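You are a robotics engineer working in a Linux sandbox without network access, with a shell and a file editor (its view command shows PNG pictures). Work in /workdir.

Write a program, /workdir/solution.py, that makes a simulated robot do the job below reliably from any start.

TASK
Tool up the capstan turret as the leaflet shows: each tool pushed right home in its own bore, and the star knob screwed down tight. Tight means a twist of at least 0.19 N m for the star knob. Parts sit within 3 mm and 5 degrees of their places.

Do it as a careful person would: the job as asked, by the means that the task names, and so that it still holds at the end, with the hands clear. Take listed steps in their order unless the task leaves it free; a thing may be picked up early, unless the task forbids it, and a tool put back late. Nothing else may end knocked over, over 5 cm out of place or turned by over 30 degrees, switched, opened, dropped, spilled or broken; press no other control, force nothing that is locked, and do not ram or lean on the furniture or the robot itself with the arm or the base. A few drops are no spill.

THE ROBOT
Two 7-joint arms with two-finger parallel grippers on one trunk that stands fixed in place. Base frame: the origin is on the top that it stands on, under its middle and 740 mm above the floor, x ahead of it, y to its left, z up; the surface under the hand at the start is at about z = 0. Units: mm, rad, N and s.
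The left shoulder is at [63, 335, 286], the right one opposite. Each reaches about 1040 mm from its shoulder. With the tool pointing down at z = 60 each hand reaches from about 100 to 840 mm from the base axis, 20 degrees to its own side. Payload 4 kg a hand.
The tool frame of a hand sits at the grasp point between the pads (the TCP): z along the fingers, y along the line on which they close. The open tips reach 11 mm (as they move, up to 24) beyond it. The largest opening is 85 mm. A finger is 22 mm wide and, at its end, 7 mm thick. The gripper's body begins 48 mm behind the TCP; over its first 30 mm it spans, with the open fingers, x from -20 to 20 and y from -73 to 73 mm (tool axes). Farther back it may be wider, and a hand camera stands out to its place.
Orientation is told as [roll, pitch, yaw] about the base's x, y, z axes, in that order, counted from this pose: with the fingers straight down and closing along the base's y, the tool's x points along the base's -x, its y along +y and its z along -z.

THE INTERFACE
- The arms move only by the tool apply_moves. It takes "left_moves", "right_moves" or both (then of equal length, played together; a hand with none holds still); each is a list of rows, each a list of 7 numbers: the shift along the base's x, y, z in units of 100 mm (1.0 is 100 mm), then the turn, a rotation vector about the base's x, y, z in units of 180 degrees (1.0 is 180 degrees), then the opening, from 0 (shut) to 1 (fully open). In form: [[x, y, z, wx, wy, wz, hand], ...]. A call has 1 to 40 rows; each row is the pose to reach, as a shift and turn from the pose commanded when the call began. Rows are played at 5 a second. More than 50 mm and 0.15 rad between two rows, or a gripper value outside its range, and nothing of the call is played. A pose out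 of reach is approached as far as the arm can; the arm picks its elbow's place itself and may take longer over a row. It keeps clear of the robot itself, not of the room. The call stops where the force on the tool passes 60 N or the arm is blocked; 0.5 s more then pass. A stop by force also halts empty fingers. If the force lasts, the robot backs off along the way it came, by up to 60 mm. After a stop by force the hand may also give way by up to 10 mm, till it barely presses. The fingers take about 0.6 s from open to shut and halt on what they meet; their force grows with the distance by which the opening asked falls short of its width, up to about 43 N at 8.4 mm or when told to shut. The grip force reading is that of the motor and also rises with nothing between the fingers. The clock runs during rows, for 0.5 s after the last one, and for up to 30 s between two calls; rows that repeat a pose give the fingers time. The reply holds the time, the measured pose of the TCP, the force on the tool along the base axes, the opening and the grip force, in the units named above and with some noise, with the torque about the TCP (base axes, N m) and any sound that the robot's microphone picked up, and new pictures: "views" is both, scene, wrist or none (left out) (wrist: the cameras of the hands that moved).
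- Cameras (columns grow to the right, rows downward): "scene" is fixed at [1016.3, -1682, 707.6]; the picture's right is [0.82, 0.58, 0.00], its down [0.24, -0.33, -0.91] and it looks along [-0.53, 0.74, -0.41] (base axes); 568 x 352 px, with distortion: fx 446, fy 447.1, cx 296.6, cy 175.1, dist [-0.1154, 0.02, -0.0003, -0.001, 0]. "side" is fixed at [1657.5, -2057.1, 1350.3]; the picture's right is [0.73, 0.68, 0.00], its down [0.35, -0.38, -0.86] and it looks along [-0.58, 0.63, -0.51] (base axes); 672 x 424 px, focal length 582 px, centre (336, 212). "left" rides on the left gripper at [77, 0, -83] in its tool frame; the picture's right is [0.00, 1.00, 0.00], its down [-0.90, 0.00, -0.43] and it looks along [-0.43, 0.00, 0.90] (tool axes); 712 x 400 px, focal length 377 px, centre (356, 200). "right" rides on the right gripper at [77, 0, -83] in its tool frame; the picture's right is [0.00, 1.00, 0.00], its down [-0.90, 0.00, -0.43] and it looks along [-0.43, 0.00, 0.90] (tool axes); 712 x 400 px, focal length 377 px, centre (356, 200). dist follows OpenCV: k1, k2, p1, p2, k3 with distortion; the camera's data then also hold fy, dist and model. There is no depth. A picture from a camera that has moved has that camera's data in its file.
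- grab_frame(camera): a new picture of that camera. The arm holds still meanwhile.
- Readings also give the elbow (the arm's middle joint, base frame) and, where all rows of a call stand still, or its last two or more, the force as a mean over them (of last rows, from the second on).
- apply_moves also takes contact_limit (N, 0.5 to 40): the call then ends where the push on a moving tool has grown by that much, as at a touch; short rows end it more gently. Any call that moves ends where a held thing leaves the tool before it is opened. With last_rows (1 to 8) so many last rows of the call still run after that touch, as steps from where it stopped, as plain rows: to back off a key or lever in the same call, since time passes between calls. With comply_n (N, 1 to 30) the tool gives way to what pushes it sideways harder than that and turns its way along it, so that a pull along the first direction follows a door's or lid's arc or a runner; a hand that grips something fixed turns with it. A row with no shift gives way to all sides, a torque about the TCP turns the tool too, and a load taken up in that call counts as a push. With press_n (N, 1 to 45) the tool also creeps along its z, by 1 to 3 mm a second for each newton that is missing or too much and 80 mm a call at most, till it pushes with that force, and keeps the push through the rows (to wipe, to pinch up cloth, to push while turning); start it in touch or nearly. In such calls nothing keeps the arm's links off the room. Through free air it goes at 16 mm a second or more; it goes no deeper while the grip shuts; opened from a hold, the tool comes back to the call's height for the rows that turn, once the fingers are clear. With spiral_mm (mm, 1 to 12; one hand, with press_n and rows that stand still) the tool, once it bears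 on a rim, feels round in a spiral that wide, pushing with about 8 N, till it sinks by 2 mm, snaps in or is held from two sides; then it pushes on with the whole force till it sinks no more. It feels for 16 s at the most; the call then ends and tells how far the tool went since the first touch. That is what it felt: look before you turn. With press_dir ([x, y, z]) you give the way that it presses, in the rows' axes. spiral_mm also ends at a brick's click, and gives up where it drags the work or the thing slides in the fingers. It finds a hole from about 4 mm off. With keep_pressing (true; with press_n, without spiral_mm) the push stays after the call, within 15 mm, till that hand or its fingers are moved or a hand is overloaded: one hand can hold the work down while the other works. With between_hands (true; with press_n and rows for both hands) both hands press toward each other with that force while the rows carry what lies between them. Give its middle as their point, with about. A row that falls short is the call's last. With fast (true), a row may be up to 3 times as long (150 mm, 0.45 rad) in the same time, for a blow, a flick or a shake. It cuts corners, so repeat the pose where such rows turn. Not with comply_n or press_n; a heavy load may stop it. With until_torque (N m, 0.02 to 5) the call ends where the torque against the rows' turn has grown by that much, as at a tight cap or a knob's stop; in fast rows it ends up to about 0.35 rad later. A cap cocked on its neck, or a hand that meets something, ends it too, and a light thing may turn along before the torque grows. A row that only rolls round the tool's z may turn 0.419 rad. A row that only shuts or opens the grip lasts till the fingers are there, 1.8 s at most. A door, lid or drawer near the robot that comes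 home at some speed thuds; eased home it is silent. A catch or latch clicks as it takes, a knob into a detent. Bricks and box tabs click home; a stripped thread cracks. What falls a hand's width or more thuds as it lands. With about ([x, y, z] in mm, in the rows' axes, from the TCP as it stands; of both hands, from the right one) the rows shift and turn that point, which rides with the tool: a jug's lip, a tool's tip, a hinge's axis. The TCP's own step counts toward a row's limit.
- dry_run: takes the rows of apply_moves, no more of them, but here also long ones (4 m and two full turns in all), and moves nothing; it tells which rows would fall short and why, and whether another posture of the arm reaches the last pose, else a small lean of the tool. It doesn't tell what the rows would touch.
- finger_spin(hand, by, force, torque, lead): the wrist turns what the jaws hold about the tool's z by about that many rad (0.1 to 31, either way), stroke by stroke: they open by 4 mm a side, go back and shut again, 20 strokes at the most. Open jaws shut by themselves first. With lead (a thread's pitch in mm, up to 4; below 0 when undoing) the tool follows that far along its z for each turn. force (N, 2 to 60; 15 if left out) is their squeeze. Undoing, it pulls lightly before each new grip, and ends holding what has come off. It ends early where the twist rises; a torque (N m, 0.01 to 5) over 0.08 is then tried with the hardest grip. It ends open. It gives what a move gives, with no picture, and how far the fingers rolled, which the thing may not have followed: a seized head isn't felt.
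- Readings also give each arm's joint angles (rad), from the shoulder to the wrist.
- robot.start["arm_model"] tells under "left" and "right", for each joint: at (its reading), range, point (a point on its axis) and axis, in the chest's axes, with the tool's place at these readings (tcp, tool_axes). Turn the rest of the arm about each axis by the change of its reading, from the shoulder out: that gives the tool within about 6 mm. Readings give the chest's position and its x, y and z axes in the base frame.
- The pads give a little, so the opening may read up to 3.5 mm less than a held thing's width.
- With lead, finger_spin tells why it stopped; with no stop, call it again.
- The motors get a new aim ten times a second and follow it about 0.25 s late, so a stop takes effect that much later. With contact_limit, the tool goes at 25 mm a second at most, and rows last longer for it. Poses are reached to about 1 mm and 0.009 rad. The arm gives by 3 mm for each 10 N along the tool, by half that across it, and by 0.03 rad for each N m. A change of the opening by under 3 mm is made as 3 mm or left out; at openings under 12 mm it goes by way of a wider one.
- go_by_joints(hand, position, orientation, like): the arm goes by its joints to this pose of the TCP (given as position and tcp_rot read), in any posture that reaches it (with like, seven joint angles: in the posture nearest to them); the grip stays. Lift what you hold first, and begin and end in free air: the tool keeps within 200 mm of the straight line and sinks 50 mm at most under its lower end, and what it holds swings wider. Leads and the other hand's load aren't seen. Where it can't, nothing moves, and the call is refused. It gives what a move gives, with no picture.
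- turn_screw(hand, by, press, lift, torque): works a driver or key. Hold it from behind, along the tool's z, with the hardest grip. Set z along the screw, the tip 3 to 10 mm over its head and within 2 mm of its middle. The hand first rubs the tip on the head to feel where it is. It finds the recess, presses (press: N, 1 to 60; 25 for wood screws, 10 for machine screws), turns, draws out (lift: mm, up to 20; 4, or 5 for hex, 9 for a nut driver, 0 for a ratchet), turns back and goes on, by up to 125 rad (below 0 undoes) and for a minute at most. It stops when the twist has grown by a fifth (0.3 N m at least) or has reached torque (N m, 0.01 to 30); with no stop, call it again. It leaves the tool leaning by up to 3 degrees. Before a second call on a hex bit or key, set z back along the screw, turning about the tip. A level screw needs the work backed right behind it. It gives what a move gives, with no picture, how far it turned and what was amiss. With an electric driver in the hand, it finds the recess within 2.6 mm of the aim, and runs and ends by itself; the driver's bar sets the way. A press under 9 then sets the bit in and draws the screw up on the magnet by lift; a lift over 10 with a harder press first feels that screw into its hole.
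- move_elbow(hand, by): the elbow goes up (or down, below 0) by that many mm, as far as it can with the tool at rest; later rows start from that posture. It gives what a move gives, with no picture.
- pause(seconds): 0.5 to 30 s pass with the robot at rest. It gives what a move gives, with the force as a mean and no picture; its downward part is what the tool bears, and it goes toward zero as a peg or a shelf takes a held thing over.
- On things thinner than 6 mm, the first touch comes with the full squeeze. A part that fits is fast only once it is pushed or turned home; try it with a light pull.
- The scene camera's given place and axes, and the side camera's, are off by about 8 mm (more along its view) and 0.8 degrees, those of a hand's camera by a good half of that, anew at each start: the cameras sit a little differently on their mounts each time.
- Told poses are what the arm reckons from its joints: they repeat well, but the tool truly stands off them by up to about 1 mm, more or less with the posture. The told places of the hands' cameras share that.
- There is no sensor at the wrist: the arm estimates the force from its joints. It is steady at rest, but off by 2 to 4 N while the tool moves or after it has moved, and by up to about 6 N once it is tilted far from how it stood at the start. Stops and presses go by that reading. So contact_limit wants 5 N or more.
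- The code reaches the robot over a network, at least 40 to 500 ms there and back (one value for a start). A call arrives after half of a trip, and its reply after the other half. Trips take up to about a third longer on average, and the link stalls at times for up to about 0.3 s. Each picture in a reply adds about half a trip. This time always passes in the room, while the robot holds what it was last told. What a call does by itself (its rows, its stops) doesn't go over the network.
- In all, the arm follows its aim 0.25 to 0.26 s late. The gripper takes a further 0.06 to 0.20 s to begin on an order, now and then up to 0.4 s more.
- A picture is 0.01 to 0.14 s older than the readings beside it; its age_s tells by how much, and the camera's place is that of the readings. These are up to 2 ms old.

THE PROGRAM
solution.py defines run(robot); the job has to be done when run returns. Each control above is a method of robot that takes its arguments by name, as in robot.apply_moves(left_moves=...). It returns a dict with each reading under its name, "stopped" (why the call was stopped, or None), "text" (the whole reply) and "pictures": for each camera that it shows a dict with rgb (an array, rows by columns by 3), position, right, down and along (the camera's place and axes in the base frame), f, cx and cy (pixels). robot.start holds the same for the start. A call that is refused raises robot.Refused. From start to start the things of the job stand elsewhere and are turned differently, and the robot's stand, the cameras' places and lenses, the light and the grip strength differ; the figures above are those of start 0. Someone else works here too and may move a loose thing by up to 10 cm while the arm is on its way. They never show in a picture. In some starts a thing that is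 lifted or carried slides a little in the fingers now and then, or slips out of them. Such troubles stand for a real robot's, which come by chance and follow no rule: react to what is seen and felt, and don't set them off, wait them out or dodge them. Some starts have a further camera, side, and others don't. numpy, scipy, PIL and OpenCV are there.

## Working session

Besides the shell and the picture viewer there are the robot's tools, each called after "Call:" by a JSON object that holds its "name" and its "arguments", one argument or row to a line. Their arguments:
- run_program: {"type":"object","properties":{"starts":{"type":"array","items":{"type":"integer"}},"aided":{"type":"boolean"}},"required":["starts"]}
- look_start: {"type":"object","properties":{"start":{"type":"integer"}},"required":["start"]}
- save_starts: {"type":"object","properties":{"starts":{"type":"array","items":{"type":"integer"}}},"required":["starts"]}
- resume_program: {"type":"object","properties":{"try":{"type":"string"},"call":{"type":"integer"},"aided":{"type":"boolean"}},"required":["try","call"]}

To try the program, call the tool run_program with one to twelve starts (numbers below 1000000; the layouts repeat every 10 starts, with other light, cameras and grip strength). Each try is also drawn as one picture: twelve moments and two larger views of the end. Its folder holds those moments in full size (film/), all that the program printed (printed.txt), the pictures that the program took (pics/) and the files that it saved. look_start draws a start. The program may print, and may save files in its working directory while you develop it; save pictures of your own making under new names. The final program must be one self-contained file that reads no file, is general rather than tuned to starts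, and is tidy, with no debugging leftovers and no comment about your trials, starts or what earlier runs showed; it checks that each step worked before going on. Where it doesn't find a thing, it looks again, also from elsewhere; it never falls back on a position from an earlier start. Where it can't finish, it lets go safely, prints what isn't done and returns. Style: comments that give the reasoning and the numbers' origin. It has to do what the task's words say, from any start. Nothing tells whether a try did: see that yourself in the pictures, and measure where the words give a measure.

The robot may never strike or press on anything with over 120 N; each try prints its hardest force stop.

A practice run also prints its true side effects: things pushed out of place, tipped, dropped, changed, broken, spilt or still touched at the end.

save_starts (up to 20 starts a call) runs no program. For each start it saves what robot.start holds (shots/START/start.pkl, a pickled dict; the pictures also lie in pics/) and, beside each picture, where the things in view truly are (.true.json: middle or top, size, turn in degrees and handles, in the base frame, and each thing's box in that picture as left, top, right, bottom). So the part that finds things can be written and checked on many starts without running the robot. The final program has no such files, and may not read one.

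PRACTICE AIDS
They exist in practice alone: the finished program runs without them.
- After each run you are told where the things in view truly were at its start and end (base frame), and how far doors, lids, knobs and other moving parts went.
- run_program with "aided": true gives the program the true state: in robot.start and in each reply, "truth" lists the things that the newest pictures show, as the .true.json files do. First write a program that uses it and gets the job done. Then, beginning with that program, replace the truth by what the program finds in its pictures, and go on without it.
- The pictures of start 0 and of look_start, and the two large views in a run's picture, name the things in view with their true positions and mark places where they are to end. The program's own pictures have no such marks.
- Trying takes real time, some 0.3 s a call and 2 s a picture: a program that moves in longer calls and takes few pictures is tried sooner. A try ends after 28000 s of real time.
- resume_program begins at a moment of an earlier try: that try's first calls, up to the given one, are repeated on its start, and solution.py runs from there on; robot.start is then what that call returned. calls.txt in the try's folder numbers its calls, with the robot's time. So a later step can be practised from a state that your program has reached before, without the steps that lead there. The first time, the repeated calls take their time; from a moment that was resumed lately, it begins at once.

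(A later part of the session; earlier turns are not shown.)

```bash
cd /workdir && cat src/f_vision.py
```

```text
# --------------------------------------------------------------------- vision
# Each thing is first found roughly by its colours, then fitted by its edges.

def rim(x0, x1, half, z, step):
    """Points round a level rectangle, with the directions of its sides."""
    return polygon(np.array([(x0, -half, z), (x1, -half, z), (x1, half, z), (x0, half, z)]), step)


def polygon(corners, step):
    sides = [segment(a, b, step) for a, b in zip(corners, np.roll(corners, -1, axis=0))]
    return np.concatenate(sides, 1)


def segment(a, b, step):
    n = max(int(np.linalg.norm(b - a) / step), 1)
    return np.stack([a + (b - a) * (np.arange(n)[:, None] + 0.5) / n, np.tile(unit(b - a), (n, 1))])


def leaflet_face(across, up):
    return grid(0, across, up) @ about(Y, -LEAFLET_LEAN).T + LEAFLET_FOOT * Z


def patches(name):
    """What a thing looks like from above: (kind of surface, weight, points in its frame)."""
    ring = heading(np.arange(12) * np.pi / 6)
    if name == TURRET:
        return [("light", 2, np.vstack([ring * 44, ring[::2] * 20]) + HEX_TOP * Z),
                ("grey", 2, rim(SLIDE[0] + 7, SLIDE[1] - 7, SLIDE[2] - 7, SLIDE[3], 30)[0]),
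                ("ground", 2, rim(SLIDE[0] - 16, SLIDE[1] + 16, SLIDE[2] + 16, 12, 30)[0])]
    if name == BOARD:
        x, y = BOARD_HALF
        return [("wood", 1, rim(12 - x, x - 12, y - 12, BOARD_TOP, 40)[0]),
                ("bench", 1, rim(-12 - x, x + 12, y + 12, 3, 40)[0])]
    if name == LEAFLET:
        across, sides = np.linspace(-1, 1, 9) * (LEAFLET_HALF - 14), np.array([-1, 1])
        return [("light", 1, leaflet_face(across, [12, 60])), ("bench", 1, grid(14, across, 0)),
                ("light", 1, leaflet_face(sides * (LEAFLET_HALF - 14), [12, 50, 90])),
                ("ground", 1, leaflet_face(sides * (LEAFLET_HALF + 14), [12, 50, 90]))]
    if name == KNOB:
        return [("dark", 2, np.vstack([ring * 18, ring[::2] * 8]) + KNOB_TOP * Z),
                ("ground", 2, ring * 31 + 19 * Z)]
    tool = TOOLS[name]
    r, back = tool.radius, np.array([(0, -0.5, 0.87), Z, (0, 0.5, 0.87)])

    def top(places, radius):
        return (grid(places, 0, 0)[:, None] + radius * back).reshape(-1, 3)

    return [(tool.colour, 3, np.vstack([top([6, 9, 12], r), grid(9, [-0.8 * r, 0.8 * r], 0.6 * r)])),
            ("dark" if tool.colour == "white" else "plain", 1, top([19, 23, 27], r)),
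            ("light", 2, top([-24, -19, -14], SHANK_R)),
            ("ground", 1, np.vstack([grid([-25, -18], [-14, 14], 0), grid(-37, [-4, 4], 0)])),
            ("ground", 1, grid([5, 12, 27], [-1.2 * r - 3, 1.2 * r + 3], 0))]


def likeness(name, frames, pictures, fallen=False):
    """From 0 to 1, how well the colours agree with the thing at each of these
    frames. What has fallen may have anything round it."""
    if name in TOOLS:  # its colours are the same however it has rolled
        frames = along(frames[..., :3, 3], frames[..., :3, 0])
    score = weights = 0
    for kind, weight, local in patches(name):
        if fallen and kind == "ground":
            continue
        points = place(frames, local)
        samples = [picture.sample(kind, points) for picture in pictures]
        looks = sum(shown for _, shown in samples)
        # What no picture shows counts against it, but less than a wrong colour.
        mean = (sum(value * shown for value, shown in samples) + 0.03) / (looks + 0.1)
        score, weights = score + weight * np.log(mean.mean(-1) + 0.02), weights + weight
    return np.exp(score / weights)


def turned_outline(pieces, rims, eye):
    """The contours of pieces turned about the x axis, and their rims at (s, r)."""
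    facing, off = np.arctan2(eye[2], eye[1]), np.hypot(eye[1], eye[2])

    def around(angle):
        return np.roll(heading(facing + angle), 1, axis=-1)

    lines = []
    for s0, r0, s1, r1 in pieces:
        graze = np.arccos(np.clip((r0 + (r1 - r0) / (s1 - s0) * (eye[0] - s0)) / off, -1, 1))
        lines += [segment(s0 * X + r0 * side, s1 * X + r1 * side, 2) for side in around([graze, -graze])]
    for s, r in rims:
        angles = np.linspace(-np.pi, np.pi, int(2 * r), endpoint=False)
        lines.append(np.stack([s * X + r * around(angles), around(angles + np.pi / 2)]))
    return np.concatenate(lines, 1)


def unhidden(lines, pieces, eye):
    """The edge points that these turned pieces don't hide."""
    rays = lines[0] + unit(eye - lines[0]) * np.array(RAY_STEPS)[:, None, None]
    s, radius = np.reshape(pieces, (-1, 2)).T
    inside = np.hypot(rays[..., 1], rays[..., 2]) < np.interp(rays[..., 0], s, radius, 0, 0) - 0.05
    return lines[:, ~inside.any(0)]


def tool_outline(name, eye):
    """The rims at the shank's end and the shoulder show behind their chamfers."""
    tool, end, shoulder = TOOLS[name], 0.7 - SHANK_LENGTH, 0.5
    r, band = tool.radius, tool.radius + BAND_PROUD
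    pieces = [(end, SHANK_R, shoulder, SHANK_R), (shoulder, r, BAND[0], r), (BAND[0], band, BAND[1], band),
              (BAND[1], r, tool.body, r), *tool.nose]
    rims = [(end, SHANK_R), (shoulder, r), (BAND[0], band), (BAND[1], band), (tool.body, r)]
    lines = [turned_outline(pieces, rims, eye)]
    for middle in np.outer([-1, 1], WHEEL_OFFSET * Y) if name == KNURLER else []:
        wheel = unhidden(turned_outline([WHEEL], [WHEEL[:2], WHEEL[2:]], eye - middle), [WHEEL], eye - middle)
        lines.append(wheel + [[middle], [0 * X]])
    return unhidden(np.concatenate(lines, 1), pieces, eye)


def knob_outline(eye):
    """The contour of the star's rounded side, and the rim of its flat top."""
    angles = np.arange(72) * np.pi / 36
    star = (STAR_MEAN - STAR_WAVE * np.cos(6 * angles))[:, None] * heading(angles)
    outward = np.cross(unit(np.roll(star, -1, axis=0) - np.roll(star, 1, axis=0)), Z)
    # In section the side is half an ellipse; the contour is where the line of sight grazes it.
    sight = eye - star - STAR_MIDDLE * Z
    graze = unit(np.column_stack([np.abs(sight[:, 2]), -np.sign(sight[:, 2]) * (sight * outward).sum(1)]) * STAR_SIDE)
    out, up = ((graze - [1, 0]) * STAR_SIDE).T
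    rings = [star + out[:, None] * heading(angles) + np.outer(STAR_MIDDLE + up, Z)]
    if eye[2] > KNOB_TOP:
        rings.append((star * STAR_TOP_SHARE + KNOB_TOP * Z)[::2])
    return np.concatenate([[ring, unit(np.roll(ring, -1, axis=0) - np.roll(ring, 1, axis=0))] for ring in rings], 1)


RAY_STEPS = (0.6, 1.5, 3, 6, 10, 15, 22, 30, 40, 55, 70)


def outline(name, eye):
    """Points on the edges of a thing that show from this eye, with the edges'
    directions, all in the thing's frame."""
    if name in TOOLS:
        return tool_outline(name, eye)
    if name == KNOB:
        return knob_outline(eye)
    if name == BOARD:
        points, tangents = rim(-BOARD_HALF[0], *BOARD_HALF, BOARD_TOP, 10)
        return np.stack([points, tangents])
    if name == LEAFLET:
        left, left_up, right, right_up = leaflet_face([-LEAFLET_HALF, LEAFLET_HALF], [0, 200])
        return np.concatenate([segment(a, b, 10) for a, b in ((left, left_up), (left, right), (right, right_up))], 1)
    corners = HEX_EDGE[0] / np.cos(np.pi / 6) * heading((np.arange(6) + 0.5) * np.pi / 3) + HEX_EDGE[1] * Z
    lines = np.concatenate([polygon(corners, 3), rim(*SLIDE, 12), rim(*PLATE, 12)], 1)
    return lines[:, in_sight(eye, lines[0], turret_solids(pose()), RAY_STEPS)]


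Match = namedtuple("Match", "picture points pixels normals clear")


def drawn(name, frame, picture, keep=None):
    """The edges of a thing as a picture should show them: points in the thing's
    frame, pixels and normals. keep(picture, points, pixels) tells which of them to use."""
    points, tangents = outline(name, place(inverse(frame), picture.frame()[None, :3, 3])[0])
    pixels = picture.pixels(place(frame, points))
    ahead = picture.pixels(place(frame, points + 0.1 * tangents)) - pixels + 1e-9
    use = keep(picture, points, pixels) if keep else picture.shows(pixels)
    return points[use], pixels[use], unit(ahead[use, ::-1] * [1, -1])


def snap(name, frames, shifts, pictures, count=1, keep=None):
    """Of these frames, each moved by all the shifts, those that lie best on the pictures' edges."""
    scores = np.zeros((len(frames), len(shifts)))
    for score, frame in zip(scores, frames):
        for picture in pictures:
            points, _, normals = (values[::2] for values in drawn(name, frame, picture, keep))
            pixels = picture.pixels(place(frame, points) + shifts[:, None])
            score += picture.edginess(pixels, normals).sum(-1) / max(len(points), 20)
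    return [shifted(frames[i], shifts[scores[i].argmax()]) for i in np.argsort(-scores.max(1))[:count]]


def match(name, frame, picture, reach, keep=None):
    """Pair the edges of a thing with those that the picture has within `reach` mm."""
    points, pixels, normals = drawn(name, frame, picture, keep)
    if not len(points):
        return Match(picture, points, pixels, normals, np.zeros(0))
    scale = picture.camera.f / np.linalg.norm(place(frame, points) - picture.frame()[:3, 3], axis=1).mean()
    offsets, clear = picture.edges(pixels, normals, max(reach * scale, 1.5))
    return Match(picture, points, pixels + offsets[:, None] * normals, normals, clear)


def misses(matches, frame, mount=None):
    """How many pixels each edge point of the thing lies off its partner."""
    return np.concatenate([((m.picture.pixels(place(frame, m.points), mount) - m.pixels) * m.normals).sum(-1)
                           for m in matches])


def solve(errors, weights, start, spread, tolerance):
    """The numbers that make the errors least, held to 0 +- spread. Errors
    beyond the tolerance count less and less."""
    x = start / spread
    for _ in range(3):
        now = errors(x * spread)
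        slopes = np.stack([errors((x + step) * spread) - now for step in 1e-3 * np.eye(len(x))]) / 1e-3
        weighted = slopes * weights / (1 + (now / tolerance) ** 2) / 2
        x = x - np.linalg.solve(weighted @ slopes.T + np.eye(len(x)), weighted @ now + x)
    return x * spread


Fit = namedtuple("Fit", "frame support matches")


def fit(name, frame, pictures, spread, reaches=(4, 3, 2, 1.2, 0.8), keep=None):
    """Move a thing until its edges lie on those of the pictures. spread: how
    far it may be off, along and about its own axes. The support is the share
    of its edges that is found, in the picture that agrees least."""
    x, spread = np.zeros(6), np.maximum(spread, 1e-6)
    for reach in reaches:
        matches = [match(name, nudged(frame, x), picture, reach, keep) for picture in pictures]
        clear = np.concatenate([m.clear for m in matches])
        x = solve(lambda x: misses(matches, nudged(frame, x)), clear, x, spread, max(reach, 0.7))
    frame = nudged(frame, x)
    if len(pictures) > 1:  # the arm stands up to 1 mm off its told pose, differently in each
        support = min(fit(name, frame, [picture], [0.3, 0.3, 0.3, 0, 0, 0], (1.2, 0.7), keep).support
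                      for picture in pictures)
    else:
        support = (clear / (1 + (misses(matches, frame) / 1.3) ** 4)).sum() / max(len(clear), 30)
    return Fit(frame, support, matches)


def guesses(name, pictures, spots, count, apart, fallen=False):
    """The frames, at these spots, at which the colours speak most for the thing."""
    kind, _, local = patches(name)[0]
    offset = local.mean(0) * [1, 1, 0] if name in TOOLS else 0 * Z
    if name not in (BOARD, LEAFLET):  # most spots fail at a glance
        glance = [np.prod(picture.sample(kind, spots + local.mean(0)[2] * Z), 0) for picture in pictures]
        spots = spots[(np.min(glance, 0) if fallen else np.sum(glance, 0)) > 0.35]
    if not len(spots):
        return []
    yaws = {BOARD: np.arange(0, 180, 6), LEAFLET: np.arange(-30, 31, 5), KNOB: [0]}.get(name, np.arange(0, 360, 8))
    pitches = np.arange(-42, 43, 14) if fallen and name in TOOLS else [0]
    axes = (about(Z, np.radians(yaws))[:, None] @ about(Y, np.radians(pitches))).reshape(-1, 3, 3)

    def rate(spots, axes):
        frames = pose(spots[:, None] - axes @ offset, axes).reshape(-1, 4, 4)
        batches = np.array_split(frames, len(frames) // 5000 + 1)
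        return frames, np.concatenate([likeness(name, batch, pictures, fallen) for batch in batches])

    if len(pitches) > 1:  # a few attitudes sort out the spots
        spots = spots[np.argsort(-rate(spots, axes[3::28])[1].reshape(len(spots), -1).max(1))[:200]]
    (frames, score), best = rate(spots, axes), []
    while len(best) < count and score.max() > 0.3:
        frame = frames[score.argmax()]
        best.append((frame, score.max()))
        alike = (frames[:, :3, 0] @ frame[:3, 0] > 0.5) | (name == BOARD)
        score[alike & (np.linalg.norm(frames[:, :3, 3] - frame[:3, 3], axis=1) < apart)] = 0
    return best


LEVEL = np.array([20, 20, 0, 0, 0, 0.2])  # the spread of a thing that stands on the bench
FREE = np.array([20, 20, 15, 0.03, 0.03, 0.2])


def find_fixture(name, pictures, spots, count=1):
    """The turret, the leaflet or the boards, from overview pictures."""
    found = []
    for frame, _ in guesses(name, pictures, spots, count + 3, 150 if name == BOARD else 25):
        shares = [p.shows(p.pixels(place(frame, patches(name)[0][2]))).mean() for p in pictures]
        showing = [p for p, share in zip(pictures, shares) if share >= 0.5 * max(shares)]
        frame = fit(name, frame, showing, LEVEL, (12, 8, 5, 3, 2)).frame
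        score = likeness(name, frame, pictures)
        if name == TURRET:  # all grey, it has the same colours either way round
            score *= max(fit_turret(frame, picture).support for picture in showing) / 0.8
        found.append((score, frame))
    return [frame for score, frame in sorted(found, key=lambda f: -f[0])[:count] if score > 0.55]


def fit_turret(frame, picture, spread=FREE):
    """The turret in one close picture, from a frame that may be 15 mm off."""
    tries = frame @ pose(grid(np.arange(-15, 16, 3), np.arange(-15, 16, 3), 0))
    starts = [frame, tries[likeness(TURRET, tries, [picture]).argmax()]]
    return max((fit(TURRET, start, [picture], spread, (8, 6, 4, 2, 1, 0.6)) for start in starts),
               key=lambda f: f.support)


def calibrate(camera, pictures, turret):
    """Find the camera's mount and the turret's frame together, from close
    pictures of the turret. Returns that frame and the support of the worst picture."""
    fits = [fit_turret(turret, picture) for picture in pictures]
    matches = [f.matches[0] for f in fits if f.support > 0.5]
    if len(matches) < 3:
        return turret, 0
    # The mount is off by about 5 mm, twice that along the view, and half a degree.
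    x, spread = np.r_[np.zeros(6), camera.mount], np.r_[LEVEL + 1e-6, 5, 5, 10, 0.008, 0.008, 0.008]
    for tolerance in (30, 5, 2, 1):
        clear = np.concatenate([m.clear for m in matches])
        x = solve(lambda x: misses(matches, nudged(turret, x[:6]), x[6:]), clear / 4, x, spread, tolerance)
    camera.mount = x[6:]
    result = fit(TURRET, nudged(turret, x[:6]), [m.picture for m in matches], LEVEL, (1.5, 1))
    return result.frame, result.support


def resting(name, spots, boards):
    """The frames' origins of a part that lies above these spots, on the bench or on a board."""
    floor = np.zeros(len(spots))
    for board in boards:
        floor[(np.abs(place(inverse(board), spots)[:, :2]) < BOARD_HALF).all(1)] = BOARD_TOP
    return spots * [1, 1, 0] + np.outer(floor + (TOOLS[name].radius if name in TOOLS else 0), Z)


def attitudes(name, frame, closely):
    """Ways in which a loose part may lie about this frame. A tool may lean on a
    board's edge. The knob stands, or leans on its star by 0.63 rad or on something else."""
    centre = pose(middle(name, pose()))
    if name in TOOLS:
        pitches = np.radians([-14, -7, 0, 7, 14] if closely else [0])
        turns = about(Z, np.radians(np.arange(-12, 13, 3)))[:, None] @ about(Y, pitches)
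        return along(frame[:3, 3], frame[:3, 0]) @ centre @ pose(axes=turns.reshape(-1, 3, 3)) @ inverse(centre)
    ring = heading(np.arange(12) * np.pi / 6)
    tilts = turn(np.vstack([0 * X, 0.63 * ring, *[0.3 * ring[::2]] * closely]))
    turns = tilts[:, None] @ about(Z, np.radians(np.arange(0, 60, 12)))
    return pose(middle(name, frame), turns.reshape(-1, 3, 3)) @ inverse(centre)


def fit_part(name, frame, pictures, closely=False, keep=None):
    """A loose part near this frame: (score from 0 to 1, frame). Only pictures from two
    sides tell its height and its lean closely. With `keep`, it may lie on the turret."""
    steps = np.arange(-6, 6.1, 1.5)
    shifts = grid(steps, steps, np.arange(-6, 7, 2) if closely else 0)
    starts = snap(name, attitudes(name, frame, closely), shifts, pictures, 3)
    if name == KNURLER:
        rolls = pose(axes=about(X, np.radians(np.arange(0, 180, 8))))
        starts = [snap(name, start @ rolls, np.zeros((1, 3)), pictures)[0] for start in starts]
    spread = [5, 5, 5, 0.1, 0.1, 0.2] if name == KNOB else [5, 5, 4, 0.2 * (name == KNURLER), 0.1, 0.1]
    fits = [fit(name, start, pictures, spread, (2, 1.5, 1, 0.7), keep and keep(start)) for start in starts]
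    return best_of((f.support * likeness(name, f.frame, pictures, bool(keep)), f.frame) for f in fits)


def best_of(found):
    return max(found, key=lambda score_and_frame: score_and_frame[0], default=(0, None))


def find_part(name, picture, spots, boards):
    """A part that lies flat above one of the spots, in one picture: (score from 0 to 1, frame)."""
    # At a board's edge it may lie on the board or beside it.
    spots = spots[picture.shows(picture.pixels(spots + 20 * Z))]
    asides = np.array([X, -X, Y, -Y]) * 16
    spots = np.unique(np.vstack([resting(name, spots + aside, boards) - aside for aside in asides]), axis=0)
    return best_of(fit_part(name, frame, [picture]) for frame, _ in guesses(name, [picture], spots, 3, 20))


def find_fallen(name, pictures, spots, keep):
    """A part that may lean, or lie at any height, from two pictures: (score from 0 to 1, frame)."""
    spots = spots - middle(name, pose()) * Z
    rough = guesses(name, pictures, spots, 4, 12, fallen=True)
    return best_of(fit_part(name, frame, pictures, True, keep) for frame, _ in rough)
```

```bash
cd /workdir && cat src/g_scout.py
```

```text
# -------------------------------------------------------------------- looking

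# The part of the bench that the right hand reaches: from x, to x, from y, to y.
REACH = (-20, 520, -1170, 230)
# Loose things on a board stand up to 53 mm high, and may not be where they were.
CLUTTER = Box(pose(), (-2000, -2000, 0), (2000, 2000, 55))
SEEN, SURE = 0.3, 0.42  # scores of a part that may be there, and of one that is


def bench_spots(step, x_from=REACH[0]):
    return grid(np.arange(x_from, REACH[1], step), np.arange(*REACH[2:], step), 0)


def settled(name, frame, boards):
    """A part that is measured to lie nearly flat on the bench or a board does so exactly.
    A knob whose hub would be in the ground lies on its back."""
    rest = resting(name, frame[None, :3, 3], boards)[0]
    if name == KNOB and frame[2, 3] < rest[2] - 6 and frame[2, 2] > 0.97:
        return frame @ pose(2 * STAR_MIDDLE * Z, about(X, np.pi))
    rest[2] = min(rest[2] + np.array([-BOARD_TOP, 0, BOARD_TOP]), key=lambda z: abs(z - frame[2, 3]))
    axis = frame[:3, 0 if name in TOOLS else 2]
    spin = np.cross(axis, unit(axis * [1, 1, 0]) if name in TOOLS else Z)
    if np.linalg.norm(spin) < 0.022 and abs(rest[2] - frame[2, 3]) < 1.6:
        return pose(rest, turn(spin) @ frame[:3, :3])
    return frame


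class Scout:
    """Looks with the right hand's camera and keeps what is known of the bench."""

    def __init__(self, robot, arm, other):
        self.robot, self.arm, self.other = robot, arm, other
        self.camera = Camera(robot.start["pictures"][arm.side])
        self.turret, self.leaflets, self.boards = None, [], []
        self.loose, self.mounted = {}, {}  # frames in the base frame, and in the turret's
        self.last_seen, self.overview, self.turret_sure = {}, [], True
        self.lookouts, self.brink = lookouts(), None

    def screens(self):
        """What stands high enough to hide a part from above."""
        return [self.arm.column, self.other.column, *TRUNK[:3], *map(leaflet_solid, self.leaflets)]

    def solids(self, without=()):
        solids = [BENCH, *TRUNK, *self.other.solids(), *map(leaflet_solid, self.leaflets)]
        solids += [Box(board, (*np.negative(BOARD_HALF), 0), (*BOARD_HALF, BOARD_TOP)) for board in self.boards]
        frames = dict(self.loose)
        if self.turret is not None and TURRET not in without:
            solids += turret_solids(self.turret)
            frames |= {name: self.turret @ frame for name, frame in self.mounted.items()}
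        return solids + [solid for name, frame in frames.items() if name not in without
                         for solid in part_solids(name, frame)]

    def mounted_solids(self, but=None):
        """The parts on the turret, but for the one whose middle is at this point."""
        frames = {name: self.turret @ frame for name, frame in self.mounted.items()}
        return [solid for name, frame in frames.items() for solid in part_solids(name, frame)
                if but is None or np.linalg.norm(middle(name, frame) - but) > 25]

    def shoot(self):
        data = self.robot.grab_frame(camera=self.arm.side)["pictures"][self.arm.side]
        return Picture(data, self.camera, self.screens())

    def go(self, hands, costs):
        """Bring the open hand to the best of these poses that it can get to."""
        solids, balls = self.solids() + [CLUTTER], hand_balls(OPEN)
        cost, q = self.arm.rate(hands[:, None], solids, balls, 20)
        cost += costs + 0.25 * np.abs(q - self.arm.joints) @ [1, 1, 1, 1, 1, 1, 0.4]
        for i in np.argsort(cost)[:25]:
            if np.isfinite(cost[i]) and self.arm.travel(q[i], hands[i], solids, balls):
                return i
        raise Trouble("the hand finds no place to look from")

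    def sweep(self, cells, want, most):
        """Yield pictures from above, each of as many wanted cells as can be."""
        eyes = self.lookouts @ LENS
        local = place(inverse(eyes), cells)
        seen = self.camera.shows(self.camera.pixels(local), 30) & (np.linalg.norm(local, axis=-1) < 600)
        seen &= in_sight(eyes[:, None, :3, 3], cells, self.screens())
        seen[~np.isfinite(self.arm.model.postures(self.lookouts)[1].min(1))] = False
        for _ in range(most):
            gain = seen @ want
            i = self.go(self.lookouts, -8 * gain / gain.max())
            want = np.where(seen[i], want / 20, want)
            seen[i] = False
            yield self.shoot()

    def view(self, target, distance, earlier=(), side=0 * Z, turned=False):
        """A close picture, from another side than the earlier ones. A steep one
        is best, for the bench glares at a slant."""
        hands = vantages(self.camera, target, distance)
        eyes = (hands @ LENS)[:, :3, 3]
        sides, others = unit(eyes - target), self.screens()
        if not turned and self.turret is not None:
            others += turret_solids(self.turret) + self.mounted_solids(target)
        costs = 6 * np.abs(sides[:, 2] - 0.9) - 3 * sides @ side
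        for offset in np.vstack([0 * Z, 30 * heading(np.arange(4) * np.pi / 2)]):
            costs += 3 * ~in_sight(eyes, target + offset + 20 * Z * turned, others)
        for picture in earlier:
            apart = np.linalg.norm(sides - unit(picture.told[:3, 3] - target), axis=1)
            costs += 6 * np.clip(1 - apart / 0.75, 0, 1)
            if turned:  # the mount shows only between pictures with the hand turned
                costs += 4 * np.clip(hands[:, :3, 1] @ picture.told[:3, 0], 0, 1)
        try:
            self.go(hands, costs)
        except Trouble:
            if distance > 400:
                raise
            return self.view(target, distance + 70, earlier, side, turned)
        return self.shoot()

    def survey(self):
        """Find the turret and all that lies about, and calibrate the camera."""
        cells = bench_spots(42, -80) + 20 * Z
        for count, picture in enumerate(self.sweep(cells, np.ones(len(cells)), 20), 1):
            self.overview.append(picture)
            if count >= 9 and self._find_turret():
                break
        else:
            raise Trouble("the turret is not to be found")
        self.boards = find_fixture(BOARD, self.overview, bench_spots(14, 100), 2)
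        self._find_leaflet()
        for picture in self.overview:
            picture.screen(self.screens())
        green = bench_spots(10)[self.bare(bench_spots(10))]
        self.brink = np.percentile(green[:, 0], 99), np.percentile(green[:, 1], 1)
        best = dict.fromkeys([*TOOLS, KNOB], SURE)
        for name in best:
            for picture in self.overview:
                score, frame = find_part(name, picture, self.spots(name), self.boards)
                if score > best[name]:
                    best[name], self.loose[name] = score, frame

    def _find_leaflet(self):
        spots = grid(np.arange(-120, 140, 10), np.arange(-1100, -100, 12), 0)
        self.leaflets = find_fixture(LEAFLET, self.overview, spots)

    def _find_turret(self):
        self._find_leaflet()
        for frame in find_fixture(TURRET, self.overview, bench_spots(10, 60)):
            self.turret, close = frame, []
            for _ in range(5):
                close.append(self.view(frame[:3, 3] + 70 * Z, 220, close, turned=True))
            self.turret, support = calibrate(self.camera, close, frame)
            self.overview += close
            if support > 0.55:
                return True
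        self.turret = None
        return False

    def spots(self, name, around=None, radius=135, wrong=()):
        """Where a loose part may lie: not in the turret, nor where another part lies."""
        spots = bench_spots(4)
        if around is not None:
            spots = spots[np.linalg.norm((spots - around)[:, :2], axis=1) < radius]
        taken = turret_solids(self.turret) + [Rod(at - 50 * Z, at + 50 * Z, 15) for at in wrong]
        if name == KNOB:  # any dark body passes for it at a glance
            taken += [solid for other, frame in self.loose.items() if other != KNOB
                      for solid in part_solids(other, frame)[:2]]
        return spots[np.min([solid.distance(spots + 22 * Z) for solid in taken], 0) > 3]

    def room(self, name, around):
        """Where the middle of a fallen part may be: up to the turret's top, and in nothing else."""
        steps = np.arange(-130, 131, 4)
        spots = grid(steps, steps, np.arange(8, 120, 4)) + around * [1, 1, 0]
        over = np.min([solid.distance(spots * [1, 1, 0]) for solid in turret_solids(self.turret)], 0) < 25
        spots = spots[over | (spots[:, 2] < 50)]
        return spots[np.min([solid.distance(spots) for solid in self.solids([name])], 0) > 4]

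    def search(self, name, around, wrong):
        """Look all over the bench for a part, first about where it last was. Returns the likeliest place."""
        cells = bench_spots(42) + 20 * Z
        want = np.ones(len(cells))
        if around is not None:
            want += 30 * np.exp(-(np.linalg.norm(cells - around, axis=1) / 130) ** 2)
        best = 0, None
        for picture in self.sweep(cells, want, 14):
            best = best_of([best, find_part(name, picture, self.spots(name, wrong=wrong), self.boards)])
            if best[0] > SURE + 0.05:
                break
        if best[0] < SEEN / 2:
            raise Trouble(f"the {name} is not to be found")
        return middle(name, best[1])

    def notice(self, picture, around, without):
        """Keep track of the other loose parts that a close picture shows."""
        for name in [*TOOLS, KNOB]:
            if name != without and name not in self.mounted:
                score, frame = find_part(name, picture, self.spots(name, around), self.boards)
                known = self.loose.get(name)
                if score > SURE + 0.05 and (known is None or np.linalg.norm(
                        middle(name, frame) - middle(name, known)) > 6):
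                    self.loose[name] = frame

    def study(self, name, around):
        """A part near this point, from two close pictures that agree on it. None if they don't show it."""
        taken, last = [], None
        for _ in range(4):
            # The knurler's wheels show how it has rolled, but only from the front.
            known = self.loose.get(name)
            side = known[:3, 0] if name == KNURLER and known is not None else 0 * Z
            taken.append(self.view(around, 250 if known is None else 190, taken[-2:], side))
            self.notice(taken[-1], around, name)
            score, frame = find_part(name, taken[-1], self.spots(name, around), self.boards)
            if score > SEEN - 0.05:
                self.loose[name], around = frame, middle(name, frame)
                if last is not None:
                    score, frame = fit_part(name, frame, [last, taken[-1]], closely=True)
                    if score > SURE:
                        return frame
                last = taken[-1]
            if len(taken) > 1:
                score, frame = find_fallen(name, taken[-2:], self.room(name, around), self.past_turret)
                if score > SURE:
                    return frame
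                if score > SEEN:
                    self.loose[name], around = frame, middle(name, frame)
                elif last is None and len(taken) > 2:
                    break
        return None

    def locate(self, name):
        """Find out just how a loose part lies: where it was last seen, else anywhere."""
        around, wrong = self.last_seen.pop(name, None), []
        if name in self.loose:
            around = middle(name, self.loose[name])
        elif around is not None:  # it has fallen from there
            around[2] = HEX_TOP if np.linalg.norm((around - self.turret[:3, 3])[:2]) < HEX_FLAT else 25
        for attempt in range(4):
            if attempt or around is None:
                around = self.search(name, around, wrong[1:])
            frame = self.study(name, around)
            if frame is not None:
                self.loose[name] = settled(name, frame, self.boards)
                return
            self.loose.pop(name, None)
            wrong.append(around)
        raise Trouble(f"the {name} can't be made out")

    def caught(self, name):
        """Whether a part that was taken for loose sits in its bore or on the stud. It then counts as mounted."""
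        frame = inverse(self.turret) @ self.loose[name]
        if name == KNOB:
            there = np.linalg.norm(frame[:2, 3]) < 2.5 and frame[2, 3] > HEX_TOP - 3 and frame[2, 2] > 0.995
        else:
            end = place(inverse(seat(pose(), name)) @ frame, -SHANK_LENGTH * X[None])[0]
            there = -SHANK_LENGTH - 3 < end[0] < 0 and np.linalg.norm(end[1:]) < 4
        if there:
            self.mounted[name] = frame
            del self.loose[name]
        return there

    def refit_turret(self):
        """Find the turret anew after it has moved: near its last place, else anywhere."""
        cells, steps = bench_spots(42) + 20 * Z, np.arange(-39, 40, 3)
        for _ in range(3):
            known, close = self.turret, []
            for _ in range(3):
                close.append(self.view(known[:3, 3] + 70 * Z, 250, close, turned=True))
                turns = known @ pose(axes=about(Z, np.radians(np.arange(-24, 25, 2))))
                start = snap(TURRET, turns, grid(steps, steps, 0), close[-2:])[0]
                self.turret = fit(TURRET, start, close[-2:], LEVEL).frame
                if len(close) > 1 and self.turret_in(close[-2:]).support > 0.55:
                    self.turret_sure = True
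                    return close[-2:]
            want = 1 + 30 * np.exp(-(np.linalg.norm(cells - known[:3, 3], axis=1) / 150) ** 2)
            self.turret = [*find_fixture(TURRET, list(self.sweep(cells, want, 5)), bench_spots(10, 60)), known][0]
        raise Trouble("the turret can't be made out")

    def inland(self, points):
        """How far these points are from the bench's front edge and its right end."""
        return np.minimum(self.brink[0] - points[..., 0], points[..., 1] - self.brink[1])

    def bare(self, points):
        """Whether the overview shows the green of the bench at these points."""
        samples = [picture.sample("bench", points) for picture in self.overview]
        return np.max([value * shown for value, shown in samples], 0) > 0.5

    def free_spots(self, name, keep_off):
        """Where a part can be laid down: flat all round for 90 mm, in case it
        rolls, clear of all else, and at a distance that suits the arm."""
        spots = bench_spots(25)
        reach = np.linalg.norm((spots - self.arm.model.shoulder)[:, :2], axis=1)
        spots = resting(name, spots[(reach > 270) & (reach < 650)], self.boards)
        others = self.solids([name])[1:] + [Rod(at - 50 * Z, at + 200 * Z, 130) for at in keep_off]
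        gap = np.min([solid.distance(spots * [1, 1, 0] + 30 * Z) for solid in others
                      if solid.centre[2] > BOARD_TOP], 0)
        for radius in (90, 65, 45):
            around = spots[:, None] + np.vstack([r * heading(np.arange(12) * np.pi / 6) for r in (radius / 2, radius)])
            floor = resting(KNOB, around.reshape(-1, 3), self.boards).reshape(around.shape)
            flat = ((floor[..., 2] == 0) & self.bare(floor)).all(1)
            if radius < 50:  # the boards come last: they have ribs
                flat |= (floor[..., 2] > 0).all(1)
            fine = np.flatnonzero(flat & (gap > radius + 20))
            if len(fine) >= 5:
                break
        return spots[fine[::len(fine) // 30 + 1]]

    def held_part(self, name, grasp, picture):
        """Where a part sits in the hand. It may have slid in the plane of the pads."""
        hand, half = self.arm.pose, width_of(name) / 2

        def keep(_, points, pixels):  # the pads hide its flanks, and what lies behind them
            x, y, _ = place(grasp, points).T
            inside = ((pixels > 4) & (pixels < self.camera.size - 4)).all(-1)
            return inside & ((x > 13) | (np.abs(y) < half - 5))

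        pads = pose((finger_tip(2 * half) - 10) * Z)
        tips = pads @ pose(axes=about(Y, np.radians(np.arange(-20, 21, 2.5)))) @ inverse(pads)
        steps = np.arange(-9, 9.1, 1.5)
        starts = [hand @ grasp, *snap(name, hand @ tips @ grasp, grid(steps, 0, steps) @ hand[:3, :3].T, [picture], 2, keep)]
        spread = [3, 3, 3, 0.05, 0.05, 0.05] if name == KNOB else [3, 1, 3, 0.1 * (name == KNURLER), 0.05, 0.02]
        fits = [fit(name, start, [picture], spread, (1.5, 1, 0.6, 0.4), keep) for start in starts]
        best = fits[np.argmax([f.support for f in fits] + np.array([0.03, 0, 0]))]
        return Fit(inverse(hand) @ best.frame, best.support, best.matches)

    def turret_in(self, pictures, held=None, grasp=None):
        """The turret near its known frame, past the tools in it and what the hand holds."""
        hiding = self.mounted_solids()
        if held:
            hiding += part_solids(held, self.arm.pose @ grasp)

        def keep(picture, points, pixels):
            free = in_sight(picture.frame()[:3, 3], place(self.turret, points), hiding, np.arange(4, 200, 6))
            return free & picture.shows(pixels) & (pixels[:, 1] < 0.58 * self.camera.size[1] if held else True)

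        return fit(TURRET, self.turret, pictures, [3, 3, 0.7, 0, 0, 0.03], (4, 2, 1, 0.6), keep)

    def mounted_part(self, name, pictures):
        """A part at or near its place on the turret: (score from 0 to 1, its frame in the turret's)."""
        if name == KNOB:
            starts = self.turret @ pose(HEX_TOP * Z, about(Z, np.radians(np.arange(0, 60, 4))))
            shifts, spread = grid(0, 0, np.arange(0, 13)), [1, 1, 3, 0.01, 0.01, 0.1]
        else:
            rolls = np.radians(np.arange(0, 180, 6) if name == KNURLER else [0])
            starts = seat(self.turret, name) @ pose(axes=about(X, rolls))
            shifts = np.outer(np.arange(0, SHANK_LENGTH), starts[0, :3, 0])
            spread = [3, 0.7, 0.7, 0.1 * (name == KNURLER), 0.01, 0.01]
        start = snap(name, starts, shifts, pictures)[0]
        found = fit(name, start, pictures, spread, (1.5, 1, 0.7), self.past_turret(start))
        return found.support, inverse(self.turret) @ found.frame

    def past_turret(self, frame):
        """Tells which edges of a part at this frame aren't hidden by the turret or the other parts on it."""
        hiding = turret_solids(self.turret) + self.mounted_solids(but=place(frame, 9 * X[None])[0])

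        def keep(picture, points, pixels):
            return in_sight(picture.frame()[:3, 3], place(frame, points), hiding, RAY_STEPS) & picture.shows(pixels)

        return keep
```

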